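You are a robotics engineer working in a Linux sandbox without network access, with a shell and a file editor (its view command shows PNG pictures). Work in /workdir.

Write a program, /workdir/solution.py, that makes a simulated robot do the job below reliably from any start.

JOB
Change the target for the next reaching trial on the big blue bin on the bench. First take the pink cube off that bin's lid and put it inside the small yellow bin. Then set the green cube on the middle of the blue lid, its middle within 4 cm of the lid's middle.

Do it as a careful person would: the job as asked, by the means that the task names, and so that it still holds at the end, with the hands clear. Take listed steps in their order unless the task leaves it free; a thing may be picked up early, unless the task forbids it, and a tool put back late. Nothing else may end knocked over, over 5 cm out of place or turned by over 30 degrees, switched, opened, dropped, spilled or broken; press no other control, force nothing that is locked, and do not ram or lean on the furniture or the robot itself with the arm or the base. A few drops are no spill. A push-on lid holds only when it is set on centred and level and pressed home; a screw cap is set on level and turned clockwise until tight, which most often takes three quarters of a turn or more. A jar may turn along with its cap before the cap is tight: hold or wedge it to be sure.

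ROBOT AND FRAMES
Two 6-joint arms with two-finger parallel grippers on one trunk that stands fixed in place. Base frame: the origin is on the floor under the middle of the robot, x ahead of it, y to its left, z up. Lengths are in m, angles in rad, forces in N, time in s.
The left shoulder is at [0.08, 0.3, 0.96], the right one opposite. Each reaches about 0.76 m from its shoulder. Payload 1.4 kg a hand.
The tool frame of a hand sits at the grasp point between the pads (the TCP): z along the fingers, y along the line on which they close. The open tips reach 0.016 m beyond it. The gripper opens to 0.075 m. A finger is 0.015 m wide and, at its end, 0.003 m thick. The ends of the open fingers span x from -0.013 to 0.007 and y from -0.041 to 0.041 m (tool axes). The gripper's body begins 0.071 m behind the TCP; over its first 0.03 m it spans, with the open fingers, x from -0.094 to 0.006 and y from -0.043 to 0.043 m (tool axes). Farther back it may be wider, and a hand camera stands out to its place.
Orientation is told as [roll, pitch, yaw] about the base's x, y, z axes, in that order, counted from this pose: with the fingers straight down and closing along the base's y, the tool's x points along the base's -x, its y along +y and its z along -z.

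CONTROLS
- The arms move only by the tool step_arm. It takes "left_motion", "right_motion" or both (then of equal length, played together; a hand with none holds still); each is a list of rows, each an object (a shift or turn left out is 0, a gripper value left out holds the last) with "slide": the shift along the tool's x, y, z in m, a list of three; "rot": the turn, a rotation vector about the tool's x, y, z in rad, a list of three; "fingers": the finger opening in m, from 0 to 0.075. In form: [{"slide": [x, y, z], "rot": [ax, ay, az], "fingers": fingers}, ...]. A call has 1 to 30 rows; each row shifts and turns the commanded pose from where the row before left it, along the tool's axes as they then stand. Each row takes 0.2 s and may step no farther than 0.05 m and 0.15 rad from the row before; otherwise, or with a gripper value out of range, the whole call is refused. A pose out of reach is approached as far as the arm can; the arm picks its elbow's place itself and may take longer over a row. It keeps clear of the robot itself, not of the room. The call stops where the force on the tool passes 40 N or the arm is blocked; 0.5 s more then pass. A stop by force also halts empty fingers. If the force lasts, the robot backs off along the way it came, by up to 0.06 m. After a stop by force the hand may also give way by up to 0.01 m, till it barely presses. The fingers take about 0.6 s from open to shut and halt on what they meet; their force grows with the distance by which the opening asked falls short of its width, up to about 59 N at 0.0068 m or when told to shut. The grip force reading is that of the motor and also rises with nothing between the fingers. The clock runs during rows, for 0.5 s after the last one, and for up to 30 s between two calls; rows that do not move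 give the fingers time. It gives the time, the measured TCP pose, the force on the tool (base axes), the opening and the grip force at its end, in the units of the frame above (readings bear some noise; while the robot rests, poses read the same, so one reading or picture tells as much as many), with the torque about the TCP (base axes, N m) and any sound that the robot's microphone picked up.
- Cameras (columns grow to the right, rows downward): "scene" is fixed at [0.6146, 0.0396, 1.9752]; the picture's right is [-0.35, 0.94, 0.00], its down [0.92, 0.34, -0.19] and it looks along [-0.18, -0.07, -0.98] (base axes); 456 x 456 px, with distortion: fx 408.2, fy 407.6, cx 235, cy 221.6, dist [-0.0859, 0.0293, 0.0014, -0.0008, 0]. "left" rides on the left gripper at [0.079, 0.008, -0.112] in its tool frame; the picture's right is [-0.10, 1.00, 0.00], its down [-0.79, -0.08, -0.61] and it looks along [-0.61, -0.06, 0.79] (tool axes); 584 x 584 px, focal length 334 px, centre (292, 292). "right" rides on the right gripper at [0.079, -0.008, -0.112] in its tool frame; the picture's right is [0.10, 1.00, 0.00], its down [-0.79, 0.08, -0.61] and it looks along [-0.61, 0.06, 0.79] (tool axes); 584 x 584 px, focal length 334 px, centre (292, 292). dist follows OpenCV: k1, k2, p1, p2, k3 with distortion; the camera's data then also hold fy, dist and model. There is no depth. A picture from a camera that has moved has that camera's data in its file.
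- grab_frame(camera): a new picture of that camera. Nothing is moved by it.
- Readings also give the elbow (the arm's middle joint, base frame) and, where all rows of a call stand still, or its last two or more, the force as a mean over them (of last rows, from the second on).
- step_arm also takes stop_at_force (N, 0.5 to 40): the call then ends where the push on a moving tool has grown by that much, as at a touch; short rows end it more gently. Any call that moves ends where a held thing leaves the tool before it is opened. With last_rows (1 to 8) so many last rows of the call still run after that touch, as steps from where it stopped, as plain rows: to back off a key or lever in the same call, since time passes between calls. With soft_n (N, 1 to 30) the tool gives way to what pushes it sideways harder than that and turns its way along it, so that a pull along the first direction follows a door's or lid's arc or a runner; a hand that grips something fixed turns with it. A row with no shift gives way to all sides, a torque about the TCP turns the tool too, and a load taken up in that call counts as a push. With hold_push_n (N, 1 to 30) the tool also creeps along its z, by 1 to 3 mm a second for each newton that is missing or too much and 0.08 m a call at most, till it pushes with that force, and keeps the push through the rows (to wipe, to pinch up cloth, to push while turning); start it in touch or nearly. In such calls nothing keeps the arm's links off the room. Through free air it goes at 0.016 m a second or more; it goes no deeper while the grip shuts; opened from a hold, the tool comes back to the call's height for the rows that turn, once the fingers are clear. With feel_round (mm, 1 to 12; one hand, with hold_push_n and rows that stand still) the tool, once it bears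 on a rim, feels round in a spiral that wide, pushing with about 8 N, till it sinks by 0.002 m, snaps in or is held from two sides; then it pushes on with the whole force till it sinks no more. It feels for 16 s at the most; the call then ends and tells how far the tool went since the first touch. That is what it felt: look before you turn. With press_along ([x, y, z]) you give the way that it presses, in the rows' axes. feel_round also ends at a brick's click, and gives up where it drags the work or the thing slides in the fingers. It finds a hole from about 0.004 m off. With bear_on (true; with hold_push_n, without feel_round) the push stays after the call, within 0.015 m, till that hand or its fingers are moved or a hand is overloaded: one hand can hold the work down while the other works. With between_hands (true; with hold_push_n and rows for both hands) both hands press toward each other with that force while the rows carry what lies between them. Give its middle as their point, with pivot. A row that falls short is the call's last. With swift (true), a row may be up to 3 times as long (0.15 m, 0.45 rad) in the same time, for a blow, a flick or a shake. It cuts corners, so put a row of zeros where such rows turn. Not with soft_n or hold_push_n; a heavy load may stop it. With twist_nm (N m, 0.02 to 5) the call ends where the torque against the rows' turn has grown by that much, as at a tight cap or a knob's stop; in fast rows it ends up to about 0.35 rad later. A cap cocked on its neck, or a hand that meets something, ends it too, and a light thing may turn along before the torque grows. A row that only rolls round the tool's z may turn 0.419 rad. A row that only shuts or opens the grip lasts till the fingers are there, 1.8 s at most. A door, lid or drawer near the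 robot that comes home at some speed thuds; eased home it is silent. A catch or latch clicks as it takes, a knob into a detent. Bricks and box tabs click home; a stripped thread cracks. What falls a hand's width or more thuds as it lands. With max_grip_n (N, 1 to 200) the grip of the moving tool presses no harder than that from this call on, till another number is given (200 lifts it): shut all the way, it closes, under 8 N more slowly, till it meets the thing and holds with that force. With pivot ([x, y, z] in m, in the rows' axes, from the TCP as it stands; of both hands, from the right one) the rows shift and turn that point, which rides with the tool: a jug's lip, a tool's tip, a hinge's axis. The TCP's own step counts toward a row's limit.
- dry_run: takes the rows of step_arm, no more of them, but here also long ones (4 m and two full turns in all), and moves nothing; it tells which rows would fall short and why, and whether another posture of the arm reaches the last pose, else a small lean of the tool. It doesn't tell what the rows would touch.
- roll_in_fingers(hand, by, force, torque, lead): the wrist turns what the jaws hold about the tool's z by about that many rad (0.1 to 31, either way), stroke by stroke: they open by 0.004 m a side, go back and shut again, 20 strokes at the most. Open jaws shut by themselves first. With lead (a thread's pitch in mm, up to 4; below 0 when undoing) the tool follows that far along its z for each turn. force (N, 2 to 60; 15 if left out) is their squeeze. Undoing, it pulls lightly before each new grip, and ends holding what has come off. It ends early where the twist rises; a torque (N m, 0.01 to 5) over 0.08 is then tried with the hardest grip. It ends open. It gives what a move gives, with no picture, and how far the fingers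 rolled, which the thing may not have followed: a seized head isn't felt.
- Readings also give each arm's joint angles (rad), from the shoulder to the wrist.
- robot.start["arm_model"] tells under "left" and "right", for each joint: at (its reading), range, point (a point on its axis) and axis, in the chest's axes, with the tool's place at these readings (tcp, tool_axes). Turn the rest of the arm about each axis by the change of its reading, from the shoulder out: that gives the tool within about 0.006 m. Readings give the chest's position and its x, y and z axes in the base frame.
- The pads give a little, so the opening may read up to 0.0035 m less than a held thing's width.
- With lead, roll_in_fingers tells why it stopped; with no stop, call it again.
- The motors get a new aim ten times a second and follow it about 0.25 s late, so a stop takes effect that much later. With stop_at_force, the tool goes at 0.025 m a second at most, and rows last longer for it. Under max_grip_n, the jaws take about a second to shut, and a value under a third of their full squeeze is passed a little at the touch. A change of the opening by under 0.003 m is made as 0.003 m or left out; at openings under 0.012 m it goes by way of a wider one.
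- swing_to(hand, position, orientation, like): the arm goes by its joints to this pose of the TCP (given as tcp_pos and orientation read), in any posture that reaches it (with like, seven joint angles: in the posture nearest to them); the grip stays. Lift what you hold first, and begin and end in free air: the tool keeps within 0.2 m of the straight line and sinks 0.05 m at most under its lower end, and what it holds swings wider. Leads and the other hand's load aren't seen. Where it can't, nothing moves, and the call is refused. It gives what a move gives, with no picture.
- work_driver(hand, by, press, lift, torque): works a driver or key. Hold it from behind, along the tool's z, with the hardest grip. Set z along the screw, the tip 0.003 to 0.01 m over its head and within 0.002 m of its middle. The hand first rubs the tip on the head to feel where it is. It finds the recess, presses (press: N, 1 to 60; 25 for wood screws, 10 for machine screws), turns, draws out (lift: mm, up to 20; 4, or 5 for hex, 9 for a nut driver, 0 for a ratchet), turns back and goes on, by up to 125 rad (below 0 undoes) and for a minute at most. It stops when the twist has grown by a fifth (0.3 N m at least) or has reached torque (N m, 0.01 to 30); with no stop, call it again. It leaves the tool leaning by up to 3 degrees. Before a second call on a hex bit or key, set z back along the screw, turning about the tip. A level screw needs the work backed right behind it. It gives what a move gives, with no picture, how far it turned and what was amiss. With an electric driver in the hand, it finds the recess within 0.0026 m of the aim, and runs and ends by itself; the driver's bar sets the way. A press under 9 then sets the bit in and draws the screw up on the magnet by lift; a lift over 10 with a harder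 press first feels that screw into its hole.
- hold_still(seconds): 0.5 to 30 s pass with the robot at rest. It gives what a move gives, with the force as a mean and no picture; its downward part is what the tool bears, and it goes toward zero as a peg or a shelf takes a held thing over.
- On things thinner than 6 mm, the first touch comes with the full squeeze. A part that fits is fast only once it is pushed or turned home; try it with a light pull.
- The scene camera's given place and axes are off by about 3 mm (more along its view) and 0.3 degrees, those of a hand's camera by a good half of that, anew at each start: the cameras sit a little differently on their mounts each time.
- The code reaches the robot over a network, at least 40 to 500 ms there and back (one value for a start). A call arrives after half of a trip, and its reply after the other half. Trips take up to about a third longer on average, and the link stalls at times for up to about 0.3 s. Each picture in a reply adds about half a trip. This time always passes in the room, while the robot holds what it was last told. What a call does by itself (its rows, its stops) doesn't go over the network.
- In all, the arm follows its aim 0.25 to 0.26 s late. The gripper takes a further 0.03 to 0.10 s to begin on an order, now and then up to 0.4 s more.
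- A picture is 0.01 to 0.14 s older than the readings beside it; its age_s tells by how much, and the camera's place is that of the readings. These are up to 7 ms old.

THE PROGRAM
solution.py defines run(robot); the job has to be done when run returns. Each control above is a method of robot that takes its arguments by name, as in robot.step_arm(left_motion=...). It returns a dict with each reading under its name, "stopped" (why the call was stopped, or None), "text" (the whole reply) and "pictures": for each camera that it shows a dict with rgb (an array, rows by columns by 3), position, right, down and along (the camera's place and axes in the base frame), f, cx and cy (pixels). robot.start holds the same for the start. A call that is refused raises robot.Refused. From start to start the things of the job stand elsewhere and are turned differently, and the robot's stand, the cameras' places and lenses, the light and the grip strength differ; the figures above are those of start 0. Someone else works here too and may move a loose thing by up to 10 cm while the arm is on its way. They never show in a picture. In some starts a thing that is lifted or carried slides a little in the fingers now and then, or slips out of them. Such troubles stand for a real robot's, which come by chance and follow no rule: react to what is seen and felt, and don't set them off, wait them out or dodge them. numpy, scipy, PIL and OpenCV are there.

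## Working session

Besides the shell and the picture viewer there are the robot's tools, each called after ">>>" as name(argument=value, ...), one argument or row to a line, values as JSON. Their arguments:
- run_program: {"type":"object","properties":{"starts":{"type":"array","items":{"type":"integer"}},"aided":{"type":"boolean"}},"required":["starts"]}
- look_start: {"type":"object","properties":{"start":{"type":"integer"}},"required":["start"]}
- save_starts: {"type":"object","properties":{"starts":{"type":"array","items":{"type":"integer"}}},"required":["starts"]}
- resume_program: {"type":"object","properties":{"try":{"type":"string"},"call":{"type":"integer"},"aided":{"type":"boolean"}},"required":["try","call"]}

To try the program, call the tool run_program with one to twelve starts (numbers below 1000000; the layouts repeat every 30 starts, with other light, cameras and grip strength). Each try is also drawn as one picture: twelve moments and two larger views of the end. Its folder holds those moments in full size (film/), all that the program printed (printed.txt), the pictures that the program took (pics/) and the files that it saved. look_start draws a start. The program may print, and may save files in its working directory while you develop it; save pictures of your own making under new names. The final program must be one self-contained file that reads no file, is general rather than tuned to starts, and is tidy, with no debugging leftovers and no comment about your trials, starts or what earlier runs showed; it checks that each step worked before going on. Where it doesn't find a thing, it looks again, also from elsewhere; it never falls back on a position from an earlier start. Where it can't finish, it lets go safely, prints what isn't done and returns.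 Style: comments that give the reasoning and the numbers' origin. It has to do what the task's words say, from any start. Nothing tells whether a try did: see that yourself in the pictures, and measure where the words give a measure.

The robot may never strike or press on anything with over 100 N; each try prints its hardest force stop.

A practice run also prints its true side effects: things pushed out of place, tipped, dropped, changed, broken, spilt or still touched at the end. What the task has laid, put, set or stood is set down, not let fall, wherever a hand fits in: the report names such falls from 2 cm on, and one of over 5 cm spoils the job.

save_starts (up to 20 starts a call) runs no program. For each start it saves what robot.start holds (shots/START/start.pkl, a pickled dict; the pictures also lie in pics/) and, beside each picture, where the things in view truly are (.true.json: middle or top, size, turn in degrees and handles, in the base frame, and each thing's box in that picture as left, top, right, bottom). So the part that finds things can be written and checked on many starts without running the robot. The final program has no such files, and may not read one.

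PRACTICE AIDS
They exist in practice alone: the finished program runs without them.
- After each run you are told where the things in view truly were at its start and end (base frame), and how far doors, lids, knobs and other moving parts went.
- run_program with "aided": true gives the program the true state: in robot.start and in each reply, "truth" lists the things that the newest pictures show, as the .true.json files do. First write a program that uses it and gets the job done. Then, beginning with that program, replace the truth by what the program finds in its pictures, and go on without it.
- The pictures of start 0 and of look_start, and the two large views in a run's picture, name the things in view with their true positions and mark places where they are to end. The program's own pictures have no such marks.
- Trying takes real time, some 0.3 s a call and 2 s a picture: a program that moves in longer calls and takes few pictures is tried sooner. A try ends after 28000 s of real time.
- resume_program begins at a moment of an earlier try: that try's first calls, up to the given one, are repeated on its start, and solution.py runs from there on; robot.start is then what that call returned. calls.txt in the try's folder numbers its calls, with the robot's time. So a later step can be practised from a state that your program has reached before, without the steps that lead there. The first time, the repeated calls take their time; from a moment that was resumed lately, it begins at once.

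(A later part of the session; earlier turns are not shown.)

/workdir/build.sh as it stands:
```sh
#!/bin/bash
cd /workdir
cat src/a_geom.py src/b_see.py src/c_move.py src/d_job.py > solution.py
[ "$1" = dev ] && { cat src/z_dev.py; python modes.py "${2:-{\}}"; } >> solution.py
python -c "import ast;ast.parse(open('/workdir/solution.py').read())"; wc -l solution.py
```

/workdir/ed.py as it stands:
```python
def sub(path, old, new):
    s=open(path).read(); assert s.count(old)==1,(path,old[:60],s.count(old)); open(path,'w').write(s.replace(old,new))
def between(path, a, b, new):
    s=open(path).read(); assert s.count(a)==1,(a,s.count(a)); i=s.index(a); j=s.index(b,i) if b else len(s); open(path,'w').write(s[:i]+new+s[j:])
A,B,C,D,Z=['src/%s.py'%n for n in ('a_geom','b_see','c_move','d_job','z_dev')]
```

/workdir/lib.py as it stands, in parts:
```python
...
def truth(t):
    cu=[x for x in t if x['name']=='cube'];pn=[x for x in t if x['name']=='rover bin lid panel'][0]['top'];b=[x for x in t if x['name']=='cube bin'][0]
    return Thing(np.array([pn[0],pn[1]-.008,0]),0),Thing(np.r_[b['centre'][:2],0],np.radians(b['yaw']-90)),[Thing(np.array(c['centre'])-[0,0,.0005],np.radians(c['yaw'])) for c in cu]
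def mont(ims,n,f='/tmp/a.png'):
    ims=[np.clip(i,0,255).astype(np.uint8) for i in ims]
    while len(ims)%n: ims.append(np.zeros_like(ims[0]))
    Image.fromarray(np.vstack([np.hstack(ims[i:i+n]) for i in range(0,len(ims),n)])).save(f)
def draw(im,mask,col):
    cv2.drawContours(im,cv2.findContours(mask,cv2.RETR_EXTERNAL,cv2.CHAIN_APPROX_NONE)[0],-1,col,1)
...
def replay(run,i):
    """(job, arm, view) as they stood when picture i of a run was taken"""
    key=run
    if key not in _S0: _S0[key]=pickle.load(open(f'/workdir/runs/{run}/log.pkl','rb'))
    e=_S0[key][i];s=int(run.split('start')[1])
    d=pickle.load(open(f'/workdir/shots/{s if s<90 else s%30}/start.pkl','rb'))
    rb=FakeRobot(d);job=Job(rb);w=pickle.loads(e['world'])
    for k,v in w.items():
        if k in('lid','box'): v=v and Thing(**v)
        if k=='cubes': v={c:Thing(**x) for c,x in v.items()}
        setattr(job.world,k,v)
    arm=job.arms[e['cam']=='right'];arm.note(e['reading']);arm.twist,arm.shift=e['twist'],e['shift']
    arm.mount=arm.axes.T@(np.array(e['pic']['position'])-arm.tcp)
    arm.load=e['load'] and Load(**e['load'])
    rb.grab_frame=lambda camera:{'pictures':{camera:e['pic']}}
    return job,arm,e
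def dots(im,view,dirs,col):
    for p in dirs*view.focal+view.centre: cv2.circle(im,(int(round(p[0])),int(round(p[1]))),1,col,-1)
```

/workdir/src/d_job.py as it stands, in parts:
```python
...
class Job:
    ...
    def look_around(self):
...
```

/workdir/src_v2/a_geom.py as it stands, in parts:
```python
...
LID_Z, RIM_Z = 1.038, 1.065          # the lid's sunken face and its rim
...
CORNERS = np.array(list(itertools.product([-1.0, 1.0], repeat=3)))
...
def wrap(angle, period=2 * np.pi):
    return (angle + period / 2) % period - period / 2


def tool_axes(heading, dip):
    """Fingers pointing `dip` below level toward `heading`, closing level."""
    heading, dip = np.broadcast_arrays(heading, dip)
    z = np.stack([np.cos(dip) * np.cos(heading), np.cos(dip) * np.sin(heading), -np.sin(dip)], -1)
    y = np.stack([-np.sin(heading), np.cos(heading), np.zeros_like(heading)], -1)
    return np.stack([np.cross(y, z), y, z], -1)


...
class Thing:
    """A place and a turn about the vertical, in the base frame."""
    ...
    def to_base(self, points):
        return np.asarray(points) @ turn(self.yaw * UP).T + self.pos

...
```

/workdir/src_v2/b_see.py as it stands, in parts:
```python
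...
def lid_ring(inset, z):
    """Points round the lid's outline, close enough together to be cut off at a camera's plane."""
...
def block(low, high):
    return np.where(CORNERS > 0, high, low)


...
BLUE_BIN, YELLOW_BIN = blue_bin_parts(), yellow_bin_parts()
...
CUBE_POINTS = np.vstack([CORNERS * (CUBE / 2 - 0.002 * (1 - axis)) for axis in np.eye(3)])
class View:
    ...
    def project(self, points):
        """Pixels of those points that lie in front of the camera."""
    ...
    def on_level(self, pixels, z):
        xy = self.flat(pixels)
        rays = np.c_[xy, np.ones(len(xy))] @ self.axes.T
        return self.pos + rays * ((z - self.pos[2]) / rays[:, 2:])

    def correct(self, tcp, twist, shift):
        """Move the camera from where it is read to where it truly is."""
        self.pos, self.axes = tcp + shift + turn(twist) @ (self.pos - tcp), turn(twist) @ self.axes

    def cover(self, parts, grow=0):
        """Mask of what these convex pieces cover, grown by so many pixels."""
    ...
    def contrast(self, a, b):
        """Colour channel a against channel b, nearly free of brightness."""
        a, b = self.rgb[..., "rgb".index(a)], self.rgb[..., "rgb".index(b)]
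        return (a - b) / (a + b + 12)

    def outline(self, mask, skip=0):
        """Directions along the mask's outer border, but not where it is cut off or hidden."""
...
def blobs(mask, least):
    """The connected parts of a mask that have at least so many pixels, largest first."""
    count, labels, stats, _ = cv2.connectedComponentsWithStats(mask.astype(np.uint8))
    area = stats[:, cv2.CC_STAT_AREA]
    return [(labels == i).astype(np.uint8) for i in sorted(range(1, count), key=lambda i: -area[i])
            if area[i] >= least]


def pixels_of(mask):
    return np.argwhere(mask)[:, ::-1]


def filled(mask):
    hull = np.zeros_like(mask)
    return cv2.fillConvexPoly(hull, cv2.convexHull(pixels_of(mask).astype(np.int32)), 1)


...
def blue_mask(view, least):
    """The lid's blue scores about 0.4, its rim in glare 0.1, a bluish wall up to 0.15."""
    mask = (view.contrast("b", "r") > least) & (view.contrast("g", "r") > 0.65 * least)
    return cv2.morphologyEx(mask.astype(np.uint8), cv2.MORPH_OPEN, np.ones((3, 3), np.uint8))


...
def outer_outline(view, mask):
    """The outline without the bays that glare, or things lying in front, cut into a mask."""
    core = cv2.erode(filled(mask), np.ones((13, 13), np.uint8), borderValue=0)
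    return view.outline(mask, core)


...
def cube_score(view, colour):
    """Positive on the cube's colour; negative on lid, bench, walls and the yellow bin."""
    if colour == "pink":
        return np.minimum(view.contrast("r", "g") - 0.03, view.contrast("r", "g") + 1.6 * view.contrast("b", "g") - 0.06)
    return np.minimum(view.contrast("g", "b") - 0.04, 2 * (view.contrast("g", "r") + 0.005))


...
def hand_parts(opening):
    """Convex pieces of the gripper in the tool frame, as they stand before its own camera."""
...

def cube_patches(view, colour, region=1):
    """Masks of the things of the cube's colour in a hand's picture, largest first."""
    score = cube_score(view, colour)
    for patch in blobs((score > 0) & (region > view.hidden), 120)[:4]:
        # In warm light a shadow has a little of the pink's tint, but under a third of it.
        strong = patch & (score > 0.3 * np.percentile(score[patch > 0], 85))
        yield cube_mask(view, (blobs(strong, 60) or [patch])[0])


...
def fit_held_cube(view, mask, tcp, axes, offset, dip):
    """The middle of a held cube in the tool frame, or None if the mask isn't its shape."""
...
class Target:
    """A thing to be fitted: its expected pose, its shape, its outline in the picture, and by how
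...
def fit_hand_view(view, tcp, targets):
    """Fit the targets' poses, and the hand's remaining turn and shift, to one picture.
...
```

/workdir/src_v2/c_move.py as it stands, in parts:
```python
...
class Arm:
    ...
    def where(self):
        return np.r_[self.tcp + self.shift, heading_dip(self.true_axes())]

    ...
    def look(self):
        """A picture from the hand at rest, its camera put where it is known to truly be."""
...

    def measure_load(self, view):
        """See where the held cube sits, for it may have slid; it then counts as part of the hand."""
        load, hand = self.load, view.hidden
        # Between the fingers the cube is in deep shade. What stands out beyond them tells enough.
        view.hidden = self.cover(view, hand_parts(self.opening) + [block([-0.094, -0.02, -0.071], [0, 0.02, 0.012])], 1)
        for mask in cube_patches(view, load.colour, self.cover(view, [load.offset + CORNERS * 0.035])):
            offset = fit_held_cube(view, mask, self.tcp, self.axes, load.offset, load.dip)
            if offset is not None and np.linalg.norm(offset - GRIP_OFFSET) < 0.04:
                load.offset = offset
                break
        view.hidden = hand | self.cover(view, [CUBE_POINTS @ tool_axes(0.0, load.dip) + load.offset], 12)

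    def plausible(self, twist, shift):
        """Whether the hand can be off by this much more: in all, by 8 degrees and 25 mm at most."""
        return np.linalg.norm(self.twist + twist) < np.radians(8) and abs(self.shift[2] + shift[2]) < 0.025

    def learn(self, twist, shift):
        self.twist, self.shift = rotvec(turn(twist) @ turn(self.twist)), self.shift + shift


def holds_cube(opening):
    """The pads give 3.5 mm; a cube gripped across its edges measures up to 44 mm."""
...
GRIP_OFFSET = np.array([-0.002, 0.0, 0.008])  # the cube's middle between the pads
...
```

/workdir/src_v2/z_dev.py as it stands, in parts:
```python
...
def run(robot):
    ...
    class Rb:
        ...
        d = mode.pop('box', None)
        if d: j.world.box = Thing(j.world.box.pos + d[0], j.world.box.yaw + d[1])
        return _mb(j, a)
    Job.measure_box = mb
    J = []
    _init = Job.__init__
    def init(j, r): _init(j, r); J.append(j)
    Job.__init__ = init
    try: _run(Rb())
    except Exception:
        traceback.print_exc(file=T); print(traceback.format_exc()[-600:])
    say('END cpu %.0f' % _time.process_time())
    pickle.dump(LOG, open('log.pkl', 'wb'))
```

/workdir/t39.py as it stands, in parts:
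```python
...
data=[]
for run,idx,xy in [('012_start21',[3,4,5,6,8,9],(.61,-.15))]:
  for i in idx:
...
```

View /tmp/a.png

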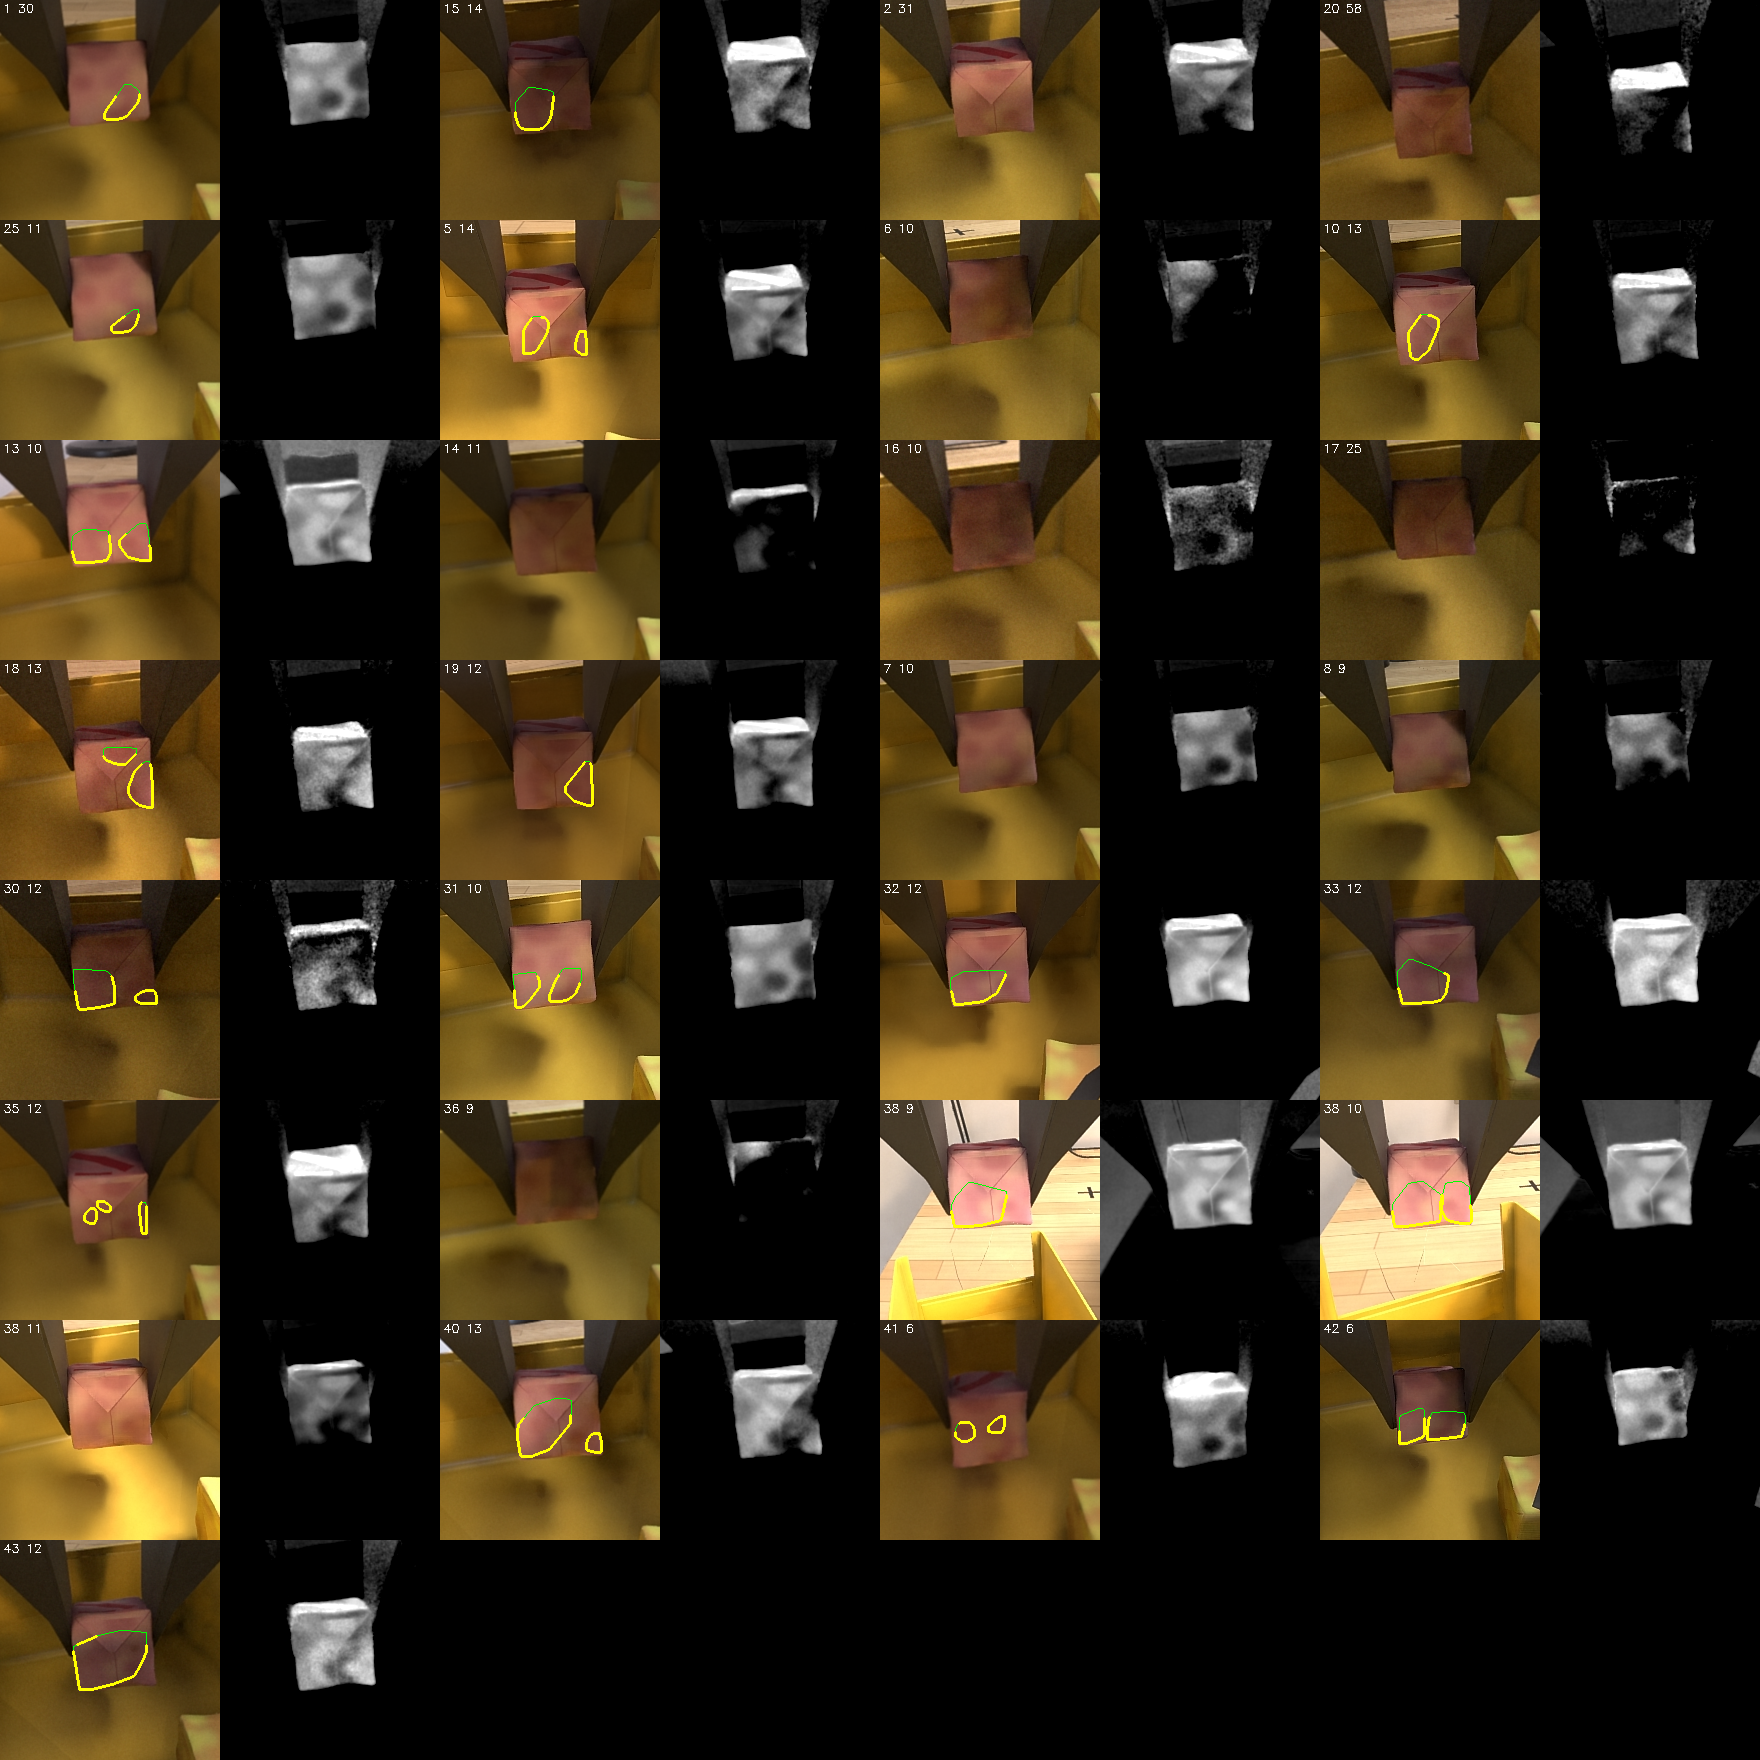

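```bash
cd /workdir && python - <<'E'
from ed import *
sub(B,'''def cube_patches(view, colour, region=1):
    """Masks of the things of the cube's colour in a hand's picture, largest first."""
    score = cube_score(view, colour)
''','''def cube_patches(view, colour, region=1, level=0.0):
    """Masks of the things of the cube's colour in a hand's picture, largest first."""
    score = cube_score(view, colour) - level
''')
between(C,'''    def measure_load(self, view):''','''    def plausible(''','''    def measure_load(self, view):
        """See where the held cube sits, for it may have slid; it then counts as part of the hand."""
        load, hand = self.load, view.hidden

        def cube(grow):
            return self.cover(view, [CUBE_POINTS @ tool_axes(0.0, load.dip) + load.offset], grow)
        # Between the fingers the cube is in deep shade. What stands out beyond them tells enough.
        between = block([-0.094, -0.02, -0.071], [0, 0.02, 0.012])
        view.hidden = self.cover(view, hand_parts(self.opening) + [between], 1)
        region = self.cover(view, [load.offset + CORNERS * 0.035]) > view.hidden
        # The yellow bin's glow takes the cube's colour away, but it still differs from what is round it.
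        score = cube_score(view, load.colour)
        level = (np.median(score[cube(0) > 0]) + np.percentile(score[region > cube(20)], 75)) / 2
        for mask in cube_patches(view, load.colour, region, min(level, 0.0)):
            offset = fit_held_cube(view, mask, self.tcp, self.axes, load.offset, load.dip)
            if offset is not None and np.linalg.norm(offset - GRIP_OFFSET) < 0.04:
                load.offset = offset
                break
        view.hidden = hand | cube(12)

''')
E
cat > t40.py <<'E'
from lib import *
import lib
ims=[];bad=0;n=0;D=[]
_f=lib.fit_held_cube;rec=[]
def f(v,m,*a):
    r=_f(v,m,*a);rec.append((m,v.outline(m),r));return r
lib.fit_held_cube=f
for run in sorted(glob.glob(sys.argv[1])):
    run=run[5:]
    L=pickle.load(open(f'runs/{run}/log.pkl','rb'));prev=None
    for i,e in enumerate(L):
        if not e.get('load'): prev=None;continue
        job,arm,e=replay(run,i);rec.clear()
        if prev is not None: arm.load.offset=prev
        o=arm.load.offset.copy();v=arm.look();n+=1
        d=(arm.load.offset-o)*1e3;ok=any(r[2] is not None for r in rec)
        if ok and prev is not None: D.append(d)
        if not ok or (prev is not None and np.abs(d).max()>3.5):
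            bad+=not ok;print(run,i,len(rec),ok,d)
            im=e['pic']['rgb'].copy()
            for m,o,r in rec: draw(im,m,(0,255,0));dots(im,v,o,(255,255,0))
            im=im[::-1,::-1][230:450,182:402].copy();cv2.putText(im,run[9:]+' %d %s'%(i,ok),(3,12),0,.4,(255,255,255));ims.append(im)
        prev=arm.load.offset.copy()
print(bad,n,np.mean(D,0),np.std(D,0))
if ims: mont(ims,min(8,len(ims)))
E
python t40.py 'runs/01[013]_*'
```

```text
010_start2 21 1 True [-2.4  0.   4. ]
010_start20 31 1 True [0.2 0.  4.1]
010_start20 57 1 True [1.6 0.  3.9]
010_start9 11 2 False [0. 0. 0.]
011_start12 5 1 False [0. 0. 0.]
011_start16 4 1 True [-4.7  0.  -1.9]
013_start31 9 1 True [-2.4  0.   5.7]
013_start31 10 1 True [ 3.8  0.  -7.1]
013_start33 11 3 False [0. 0. 0.]
013_start41 6 1 True [0.5 0.  5.2]
3 265 [0.  0.  0.2] [1.  0.  1.6]
```

View /tmp/a.png

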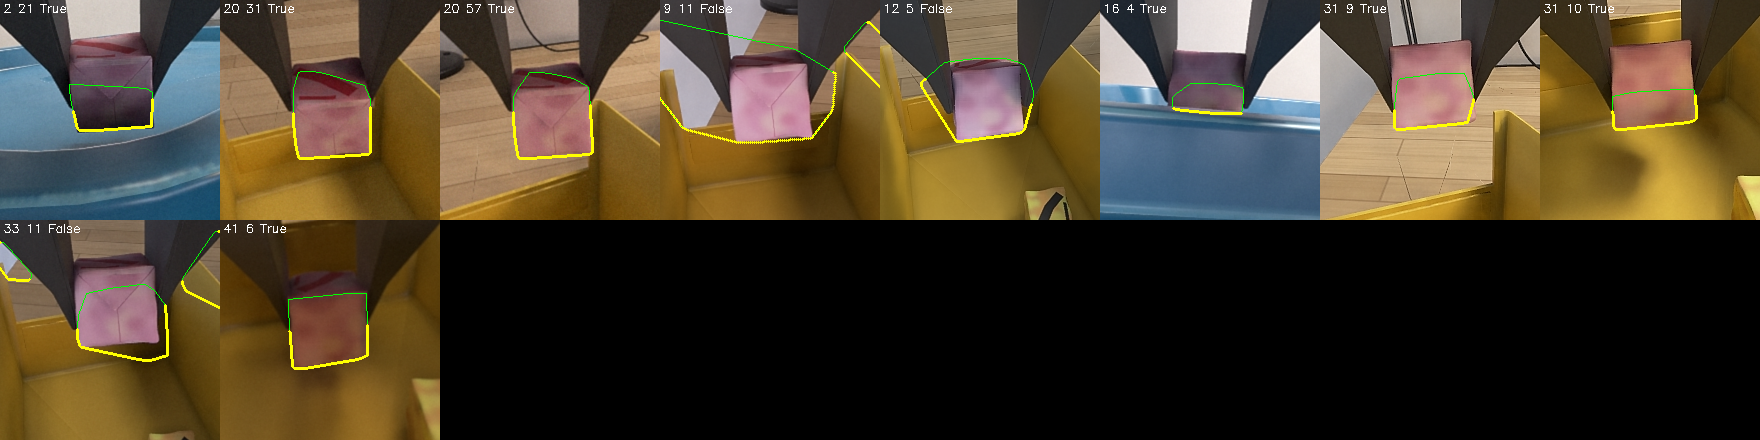

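```bash
cd /workdir && sed -i 's/np.percentile(score\[region > cube(20)\], 75)/np.percentile(score[region > cube(20)], 92)/' src/c_move.py && python t40.py 'runs/01[013]_*'; python t40.py 'runs/009_start2'; grep -E "held|PICK" runs/009_start2/trace.txt
```

```text
010_start1 30 1 True [ 2.5  0.  -4.4]
010_start2 21 1 True [-2.4  0.   4.1]
010_start20 31 1 True [0.2 0.  4.2]
010_start20 57 1 True [1.6 0.  3.9]
011_start12 5 1 True [ 3.7  0.  -8.5]
011_start12 6 1 True [-4.4  0.   8.9]
011_start16 4 1 True [-5.   0.  -2.6]
013_start31 9 1 True [-2.4  0.   5.7]
013_start31 10 1 True [ 3.8  0.  -7.3]
013_start35 18 1 True [3.6 0.  0.8]
013_start38 9 1 False [0. 0. 0.]
013_start38 10 1 False [0. 0. 0.]
013_start38 11 1 True [-1.8  0.  -7.9]
013_start41 6 1 True [1.4 0.  3.7]
2 265 [-0.   0.   0.2] [1.2 0.  1.9]
009_start2 11 1 True [1.5 0.  4.4]
009_start2 13 1 True [  3.8   0.  -12.4]
0 6 [ 1.5  0.  -2.3] [1.8 0.  7.3]
  35.4 #15 PICKED pink [-2. -0. 10.]
  82.5 #36 PICKED pink [ 4.3 -0.   8.3]
 125.2 #53   !! stopped in row 7 (left hand): the held thing left the tool; the commanded pose is now the measured one ['stopped in row 7 (left hand): the held thing left the tool; the commanded pose is now the measured one']
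 268.3 #90 PICKED pink [3.2 0.  9.3]
```

```bash
cd /workdir && python - <<'E'
from ed import *
sub(C,'''        level = (np.median(score[cube(0) > 0]) + np.percentile(score[region > cube(20)], 92)) / 2
        for mask in cube_patches(view, load.colour, region, min(level, 0.0)):
''','''        levels = (np.median(score[cube(0) > 0]) + np.percentile(score[region > cube(20)], [75, 95])) / 2
        for mask in (mask for level in levels for mask in cube_patches(view, load.colour, region, level)):
''')
E
python t40.py 'runs/01[013]_*'; sed -i 's/region, level)):/region, min(level, 0))):/' src/c_move.py;  python t40.py 'runs/01[013]_*'
```

```text
010_start2 21 1 True [-2.4  0.   3.9]
010_start20 31 1 True [0.2 0.  4.1]
010_start20 57 1 True [1.6 0.  3.9]
010_start25 9 2 False [0. 0. 0.]
010_start25 11 1 True [ 1.8  0.  -4. ]
011_start13 15 1 True [  8.9   0.  -16.2]
011_start16 4 1 True [-4.7  0.  -1.8]
011_start16 15 1 True [ 2.4  0.  -4.5]
011_start7 15 1 True [ 3.3  0.  -7.4]
013_start31 8 2 False [0. 0. 0.]
013_start31 10 1 True [ 4.2  0.  -8. ]
013_start33 11 1 True [ 2.6  0.  -5.1]
013_start33 12 1 True [-2.2  0.   4.3]
013_start40 6 1 True [-2.6  0.   4.2]
013_start41 6 1 True [0.5 0.  5.2]
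2 265 [ 0.2  0.  -0. ] [1.4 0.  2.2]
010_start2 21 1 True [-2.4  0.   4. ]
010_start20 31 1 True [0.2 0.  4.1]
010_start20 57 1 True [1.6 0.  3.9]
011_start16 4 1 True [-4.7  0.  -1.9]
013_start31 9 1 True [-2.4  0.   5.7]
013_start31 10 1 True [ 3.8  0.  -7.1]
013_start41 6 1 True [0.5 0.  5.2]
0 265 [0.  0.  0.2] [1.  0.  1.6]
```

```bash
cd /workdir && python - <<'E'
from lib import *
d,t=load(33)
for x in t:
    if 'rover' in x['name']: print(x)
d,t=load(30)
for x in t:
    if 'rover' in x['name']: print(x)
ims=[]
for i in (3,4,5,8):
    job,arm,e=replay('012_start21',i);v=arm.look()
    s=np.minimum(v.contrast('b','r'),v.contrast('g','r')/.65)
    ims.append(e['pic']['rgb'][::-1,::-1][130:]);
for i in (3,4,5,8):
    job,arm,e=replay('012_start21',i);v=arm.look()
    s=np.minimum(v.contrast('b','r'),v.contrast('g','r')/.65)
    ims.append(cv2.applyColorMap(np.clip(128+s*400,0,255).astype(np.uint8),cv2.COLORMAP_TURBO)[::-1,::-1,::-1][130:])
mont([cv2.resize(i,(480,373)) for i in ims],4)
E
```

```text
{'name': 'rover bin lid panel', 'top': [0.61, -0.192, 1.035], 'size': [0.12, 0.22], 'yaw': 0.0}
{'name': 'rover bin lid panel', 'top': [0.61, -0.242, 1.035], 'size': [0.12, 0.22], 'yaw': 0.0}
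{'name': 'rover bin lid', 'centre': [0.61, -0.25, 1.049], 'size': [0.402, 0.639, 0.033], 'yaw': 0.0, 'tilt': 0, 'foot_top_z': [1.032, 1.065], 'handles': [[0.61, -0.562, 1.048], [0.61, 0.062, 1.048]], 'box': [147, 88, 399, 262]}
{'name': 'rover bin', 'centre': [0.61, -0.25, 0.91], 'size': [0.389, 0.633, 0.3], 'yaw': 0.0, 'tilt': 0, 'foot_top_z': [0.76, 1.059], 'handles': [[0.61, -0.558, 1.031], [0.61, 0.058, 1.031]], 'box': [159, 212, 384, 276]}
```

View /tmp/a.png

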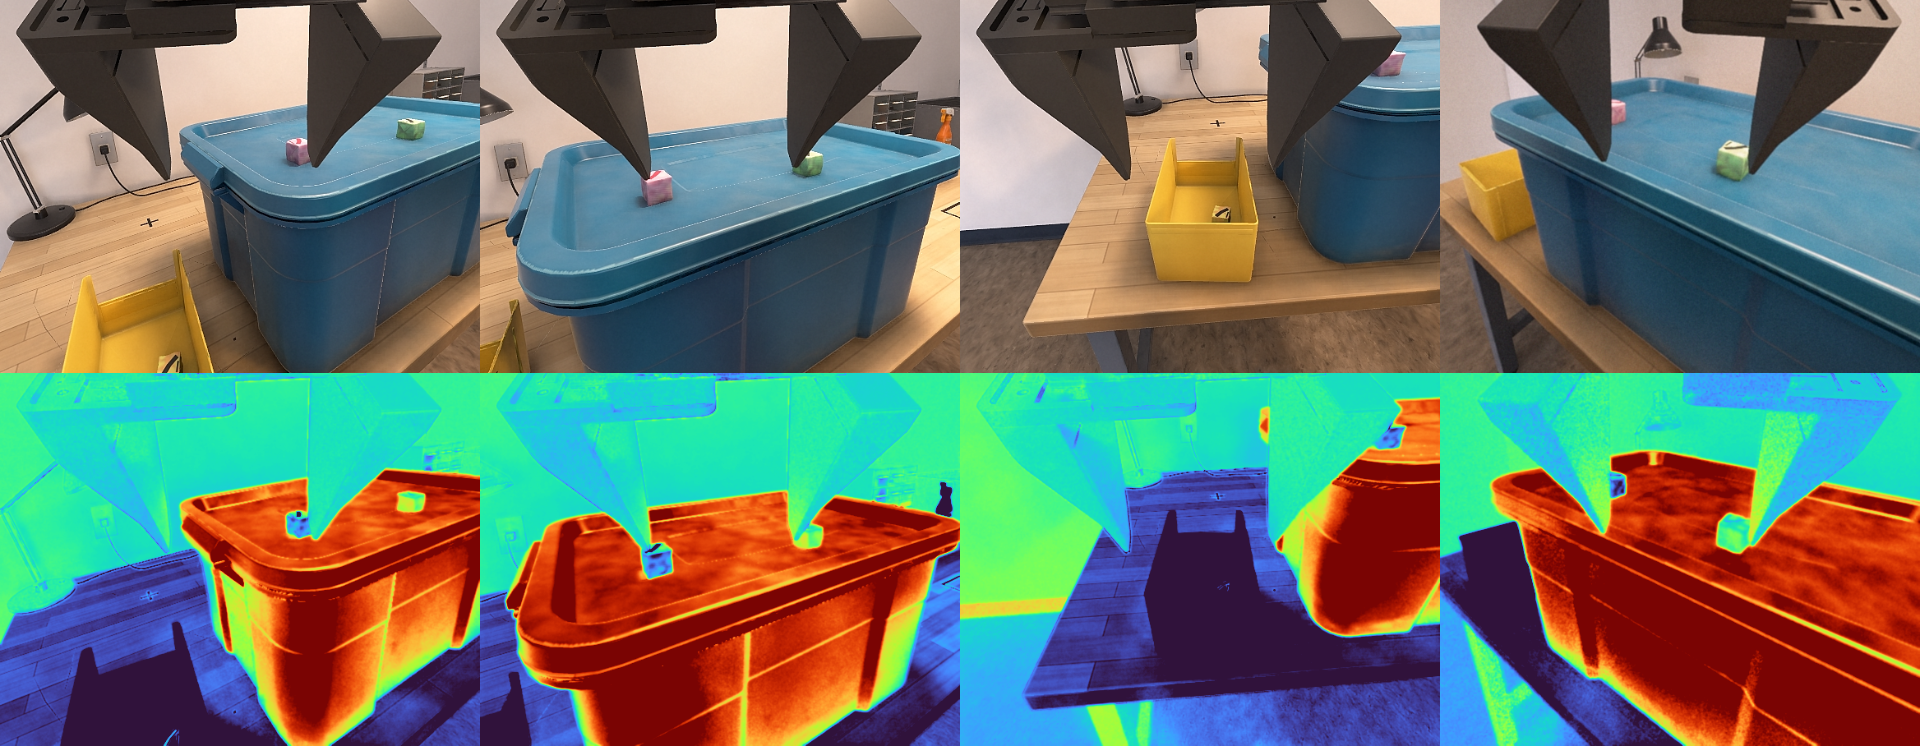

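```bash
cd /workdir && python - <<'E'
from ed import *
sub(Z,"    try: _run(Rb())\n","""    if mode.get('tour'):
        def _run(rb):
            j = Job(rb)
            for seen in j.look_around(): pass
    else: _run = globals()['_run']
    try: _run(Rb())
""")
E
./build.sh dev "{s:dict(tour=1) for s in (50,51,52,53,54,55,56,57)}"; python - <<'E'
from lib import *
for s in range(50,58):
    d,t=load(s);print(s,truth(t)[0].pos,end='; ')
E
```

```text
1411 solution.py
50 [ 0.6 -0.2  0. ]; 51 [ 0.6 -0.1  0. ]; 52 [ 0.6 -0.2  0. ]; 53 [ 0.6 -0.2  0. ]; 54 [ 0.6 -0.2  0. ]; 55 [ 0.7 -0.2  0. ]; 56 [ 0.6 -0.2  0. ]; 57 [ 0.7 -0.2  0. ]; 
```

>>> run_program(
  starts=[50,51,52,53,54,55],
  aided=true,
)

```text
start 50: the program ran to its end; ended at 44 s after 22 calls; force stops 0; side effects: none; picture: runs/014_start50/film.png
truly, at the start (base frame, m): cube middle [0.5, -0.03, 1.054], turned 0.0 degrees; cube bin middle [0.507, 0.304, 0.822], turned 98.0 degrees; cube middle [0.47, -0.25, 1.054], turned 0.0 degrees; rover bin lid panel top [0.56, -0.192, 1.035], turned 0.0 degrees; cube middle [0.444, 0.326, 0.779], turned -151.0 degrees; cube middle [0.452, 0.266, 0.779], turned -162.0 degrees; cube middle [0.511, 0.274, 0.779], turned 176.0 degrees; rover bin lid middle [0.56, -0.2, 1.049], turned 0.0 degrees; rover bin middle [0.56, -0.2, 0.91], turned 0.0 degrees
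truly, at the end (base frame, m): cube middle [0.5, -0.03, 1.054], turned 0.0 degrees; cube bin middle [0.507, 0.304, 0.822], turned 98.0 degrees; cube middle [0.47, -0.25, 1.054], turned 0.0 degrees; rover bin lid panel top [0.56, -0.192, 1.035], turned 0.0 degrees; rover bin lid middle [0.56, -0.2, 1.049], turned 0.0 degrees; rover bin middle [0.56, -0.2, 0.91], turned 0.0 degrees; cube middle [0.444, 0.326, 0.779], turned -151.0 degrees; cube middle [0.452, 0.266, 0.779], turned -162.0 degrees; cube middle [0.511, 0.274, 0.779], turned 176.0 degrees

start 51: the program ran to its end; ended at 48 s after 22 calls; force stops 0; side effects: none; picture: runs/014_start51/film.png
truly, at the start (base frame, m): cube middle [0.55, 0.02, 1.054], turned 0.0 degrees; cube bin middle [0.552, 0.284, 0.822], turned 84.0 degrees; cube middle [0.52, -0.2, 1.054], turned 0.0 degrees; rover bin lid panel top [0.61, -0.142, 1.035], turned 0.0 degrees; cube middle [0.489, 0.26, 0.779], turned -176.0 degrees; cube middle [0.495, 0.32, 0.779], turned -165.0 degrees; cube middle [0.549, 0.254, 0.779], turned 162.0 degrees
truly, at the end (base frame, m): cube middle [0.55, 0.02, 1.054], turned 0.0 degrees; cube bin middle [0.552, 0.284, 0.822], turned 84.0 degrees; cube middle [0.52, -0.2, 1.054], turned 0.0 degrees; rover bin lid panel top [0.61, -0.142, 1.035], turned 0.0 degrees; rover bin lid middle [0.61, -0.15, 1.049], turned 0.0 degrees; rover bin middle [0.61, -0.15, 0.91], turned 0.0 degrees; cube middle [0.495, 0.32, 0.779], turned -165.0 degrees

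start 52: the program ran to its end; ended at 52 s after 22 calls; force stops 0; side effects: none; picture: runs/014_start52/film.png
truly, at the start (base frame, m): cube middle [0.5, -0.03, 1.054], turned 0.0 degrees; cube bin middle [0.512, 0.243, 0.822], turned 95.0 degrees; cube middle [0.47, -0.25, 1.054], turned 0.0 degrees; rover bin lid panel top [0.56, -0.192, 1.035], turned 0.0 degrees; cube middle [0.449, 0.267, 0.779], turned -154.0 degrees; cube middle [0.455, 0.207, 0.779], turned -165.0 degrees; cube middle [0.515, 0.213, 0.779], turned 173.0 degrees; rover bin lid middle [0.56, -0.2, 1.049], turned 0.0 degrees; rover bin middle [0.56, -0.2, 0.91], turned 0.0 degrees
truly, at the end (base frame, m): cube middle [0.5, -0.03, 1.054], turned 0.0 degrees; cube bin middle [0.512, 0.243, 0.822], turned 95.0 degrees; cube middle [0.47, -0.25, 1.054], turned 0.0 degrees; rover bin lid panel top [0.56, -0.192, 1.035], turned 0.0 degrees; rover bin lid middle [0.56, -0.2, 1.049], turned 0.0 degrees; rover bin middle [0.56, -0.2, 0.91], turned 0.0 degrees; cube middle [0.449, 0.267, 0.779], turned -154.0 degrees

start 53: the program ran to its end; ended at 46 s after 22 calls; force stops 0; side effects: none; picture: runs/014_start53/film.png
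truly, at the start (base frame, m): cube middle [0.5, -0.03, 1.054], turned 0.0 degrees; cube bin middle [0.488, 0.245, 0.822], turned 89.0 degrees; cube middle [0.47, -0.25, 1.054], turned 0.0 degrees; rover bin lid panel top [0.56, -0.192, 1.035], turned 0.0 degrees; cube middle [0.428, 0.276, 0.779], turned -160.0 degrees; cube middle [0.428, 0.216, 0.779], turned -171.0 degrees; cube middle [0.488, 0.215, 0.779], turned 167.0 degrees; rover bin lid middle [0.56, -0.2, 1.049], turned 0.0 degrees; rover bin middle [0.56, -0.2, 0.91], turned 0.0 degrees
truly, at the end (base frame, m): cube middle [0.5, -0.03, 1.054], turned 0.0 degrees; cube bin middle [0.488, 0.245, 0.822], turned 89.0 degrees; cube middle [0.47, -0.25, 1.054], turned 0.0 degrees; rover bin lid panel top [0.56, -0.192, 1.035], turned 0.0 degrees; rover bin lid middle [0.56, -0.2, 1.049], turned 0.0 degrees; rover bin middle [0.56, -0.2, 0.91], turned 0.0 degrees; cube middle [0.428, 0.276, 0.779], turned -160.0 degrees; cube middle [0.428, 0.216, 0.779], turned -171.0 degrees

start 54: the program ran to its end; ended at 43 s after 22 calls; force stops 0; side effects: none; picture: runs/014_start54/film.png
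truly, at the start (base frame, m): cube middle [0.55, -0.03, 1.054], turned 0.0 degrees; cube bin middle [0.525, 0.341, 0.822], turned 125.0 degrees; cube middle [0.52, -0.25, 1.054], turned 0.0 degrees; rover bin lid panel top [0.61, -0.192, 1.035], turned 0.0 degrees; cube middle [0.459, 0.332, 0.779], turned -124.0 degrees; cube middle [0.493, 0.282, 0.779], turned -135.0 degrees; cube middle [0.542, 0.316, 0.779], turned -157.0 degrees
truly, at the end (base frame, m): cube middle [0.55, -0.03, 1.054], turned 0.0 degrees; cube bin middle [0.525, 0.341, 0.822], turned 125.0 degrees; cube middle [0.52, -0.25, 1.054], turned 0.0 degrees; rover bin lid panel top [0.61, -0.192, 1.035], turned 0.0 degrees; rover bin lid middle [0.61, -0.2, 1.049], turned 0.0 degrees; rover bin middle [0.61, -0.2, 0.91], turned 0.0 degrees; cube middle [0.459, 0.332, 0.779], turned -124.0 degrees; cube middle [0.493, 0.282, 0.779], turned -135.0 degrees

start 55: the program ran to its end; ended at 45 s after 22 calls; force stops 0; side effects: none; picture: runs/014_start55/film.png
truly, at the start (base frame, m): cube middle [0.6, -0.08, 1.054], turned 0.0 degrees; cube bin middle [0.592, 0.262, 0.822], turned 104.0 degrees; cube middle [0.57, -0.3, 1.054], turned 0.0 degrees; rover bin lid panel top [0.66, -0.242, 1.035], turned 0.0 degrees; cube middle [0.527, 0.277, 0.779], turned -145.0 degrees; cube middle [0.541, 0.218, 0.779], turned -156.0 degrees; cube middle [0.599, 0.233, 0.779], turned -178.0 degrees; rover bin middle [0.66, -0.25, 0.91], turned 0.0 degrees; rover bin lid middle [0.66, -0.25, 1.049], turned 0.0 degrees
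truly, at the end (base frame, m): cube middle [0.6, -0.08, 1.054], turned 0.0 degrees; cube bin middle [0.592, 0.262, 0.822], turned 104.0 degrees; cube middle [0.57, -0.3, 1.054], turned 0.0 degrees; rover bin lid panel top [0.66, -0.242, 1.035], turned 0.0 degrees; rover bin lid middle [0.66, -0.25, 1.049], turned 0.0 degrees; rover bin middle [0.66, -0.25, 0.91], turned 0.0 degrees
```

```bash
cd /workdir && cat > t41.py <<'E'
from lib import *
def upper_border(view):
    mask=blue_mask(view,0.18)&(view.hidden==0)
    parts=blobs(mask,1500)
    if not parts: return None,np.zeros((0,2))
    mask=np.bitwise_or.reduce([p for p in parts if p.sum()>0.02*parts[0].sum()]) if 0 else parts[0]
    d=outer_outline(view,mask)
    # step down
    dn=-view.axes[2,:2]+d*view.axes[2,2]
    dn/=np.linalg.norm(dn,axis=1,keepdims=True)
    hull=filled(mask)
    def at(m,px):
        px=np.clip(np.round(px).astype(int),0,583);return m[px[:,1],px[:,0]]>0
    px=d*view.focal+view.centre
    return mask,d[at(mask,px+6*dn)&~at(hull,px-8*dn)]
ims=[]
for run in ['014_start%d'%s for s in range(50,56)]:
    s=int(run[-2:]);T=truth(load(s)[1])[0]
    L=pickle.load(open(f'runs/{run}/log.pkl','rb'))
    for i,e in enumerate(L):
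        job,arm,e=replay(run,i);v=arm.look();mask,d=upper_border(v)
        if mask is None or mask.sum()<20000 or len(d)<20: continue
        seen=v.on_level(pixels_of(mask)[::50],RIM_Z);reach=np.linalg.norm(seen-v.pos,axis=1)
        middle=np.average(seen,0,reach**3*(reach<0.7)+1e-9)*[1,1,0];fits=[]
        for yaw in np.radians([0,45,90,135]):
            lid=Target(Thing(middle,yaw),BLUE_BIN[:2],d,(.1,.1,1e-4,.4,.3));fits.append((lid,*fit_hand_view(v,arm.where()[:3],[lid])))
        lid,tw,sh=max(fits,key=lambda f:f[0].share)
        v.correct(arm.where()[:3],tw,sh)
        px=v.project(lid.thing.to_base(lid_ring(0,RIM_Z)));ins=((px>0)&(px<584)).all(1).sum()/len(lid_ring(0,RIM_Z))
        print(run[-2:],i,arm.side[0],len(d),'%.2f'%lid.share,'in %.2f'%ins,(lid.thing.pos-T.pos)[:2]*1e3,'%.1f'%np.degrees(wrap(lid.thing.yaw,np.pi)),np.degrees(tw))
        im=e['pic']['rgb'].copy();draw(im,v.cover([lid.thing.to_base(p) for p in BLUE_BIN[:2]]),(0,255,0));dots(im,v,d,(255,0,0))
        if s in(50,55,54): ims.append(cv2.resize(im[::-1,::-1][130:],(380,295)))
mont(ims,5)
E
python t41.py
```

```text
50 0 l 51 0.98 in 0.53 [-149.3  121.1] 87.4 [ 2.8 -0.3  0. ]
50 1 l 90 1.00 in 0.82 [ 3.  -4.4] 0.3 [-0.1  0.9 -0. ]
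50 5 r 122 1.00 in 0.61 [ -0.3 -13. ] 1.0 [0.9 0.1 0. ]
50 6 r 106 1.00 in 0.50 [11.4  5.7] 0.3 [0.8 1.  0. ]
50 7 r 23 1.00 in 0.47 [-128.1  -23.5] -3.4 [ 0.1 -0.7  0. ]
50 8 r 140 1.00 in 0.46 [ 14.7 -31.8] 4.6 [ 0.6 -1.  -0. ]
50 9 r 25 1.00 in 0.42 [-163.9 -104.7] 85.7 [ 0.2 -0.2  0. ]
51 0 l 82 1.00 in 0.55 [-150.8  145.6] 0.9 [-1.3 -2.9 -0. ]
51 1 l 112 0.79 in 0.43 [-326.7  142.8] 82.0 [-1.1  0.7 -0. ]
51 3 l 44 0.95 in 0.30 [-158.1  289.9] -1.3 [-0.3 -0.4  0. ]
51 5 r 99 0.99 in 0.63 [-3.6 -8.1] -7.8 [-0.9  1.2  0. ]
51 6 r 91 1.00 in 0.54 [2.1 6.9] -8.0 [-1.6  0.8  0. ]
51 8 r 96 1.00 in 0.63 [ 41.2 -27.8] -4.7 [-1.5  0.4  0. ]
51 9 r 22 1.00 in 0.50 [ -3.6 -25.6] -8.2 [-0.8  1.3 -0. ]
52 0 l 57 0.98 in 0.64 [-80.7  33.1] -6.0 [-0.9 -1.  -0.1]
52 1 l 82 0.98 in 0.79 [-17.1   2.3] -0.6 [-1.4 -1.9 -0.1]
52 5 r 119 1.00 in 0.59 [-10.6  -6.5] -5.5 [ 0.1  1.4 -0. ]
52 6 r 105 0.99 in 0.51 [9.9 7. ] -2.1 [-1.7  1.2  0. ]
52 7 r 28 1.00 in 0.41 [-148.1  -21.5] -7.5 [-0.3  0.6  0. ]
52 8 r 133 0.98 in 0.51 [ 31.8 -62.9] 6.8 [-1.8 -0.5  0.1]
53 0 l 69 0.94 in 0.57 [-125.9   98.6] -0.8 [0.4 0.3 0. ]
53 1 l 95 0.98 in 0.80 [-14.6  -3.8] 0.7 [-0.2  0.5 -0. ]
53 3 l 31 0.74 in 0.32 [-146.3  246.1] 32.8 [-0.2 -0.3 -0. ]
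53 5 r 96 0.85 in 0.57 [-74.7  38.2] -24.8 [-1.3  6.   0. ]
53 6 r 102 1.00 in 0.51 [ 9.8 31.4] -4.5 [-5.3  1.5  0. ]
53 7 r 29 1.00 in 0.64 [-3.3 -8.7] 4.3 [-2.5  3.   0.1]
53 8 r 90 1.00 in 0.49 [ 24.4 -54.9] 5.9 [-4.9  2.1  0.1]
53 9 r 68 1.00 in 0.16 [-358.8  -92.2] -7.1 [-0.  -0.2  0. ]
54 0 l 54 0.94 in 0.72 [-72.3  83.4] 8.5 [0.8 0.2 0. ]
54 1 l 90 1.00 in 0.82 [-58.3   4.6] 5.3 [-0.4  0.3 -0. ]
54 3 l 24 0.83 in 0.51 [-24.2 249.4] 2.1 [-0.1 -0.2  0. ]
54 5 r 93 0.87 in 0.47 [-103.7  -57.1] -5.9 [-2.1  1.8  0. ]
54 6 r 129 1.00 in 0.51 [20.5  4.5] 1.1 [-0.3 -0.1  0. ]
54 8 r 89 0.98 in 0.54 [ -0.4 -19.1] -2.4 [-0.  -0.5  0. ]
54 9 r 25 1.00 in 0.51 [-91.1   3.9] -0.7 [-0.5  0.5 -0. ]
55 0 l 49 0.92 in 0.53 [-216.2   50.9] 7.8 [ 0.6  0.4 -0. ]
55 1 l 78 1.00 in 0.86 [-58.5  28.2] -3.4 [ 0.7  1.2 -0. ]
55 5 r 53 0.96 in 0.83 [-27.3 115.6] -81.1 [-1.3  1.6 -0. ]
55 6 r 71 1.00 in 0.50 [ 0.6 29.2] 5.5 [-1.8  1.4  0. ]
55 7 r 34 1.00 in 0.41 [-297.4  149.5] -17.7 [-0.9  0.1 -0. ]
55 8 r 21 0.95 in 0.66 [10.6 42.7] -50.2 [0.4 1.1 0. ]
55 9 r 23 1.00 in 0.57 [-46.2 -20.1] 35.2 [-0.4  1.2  0. ]
```

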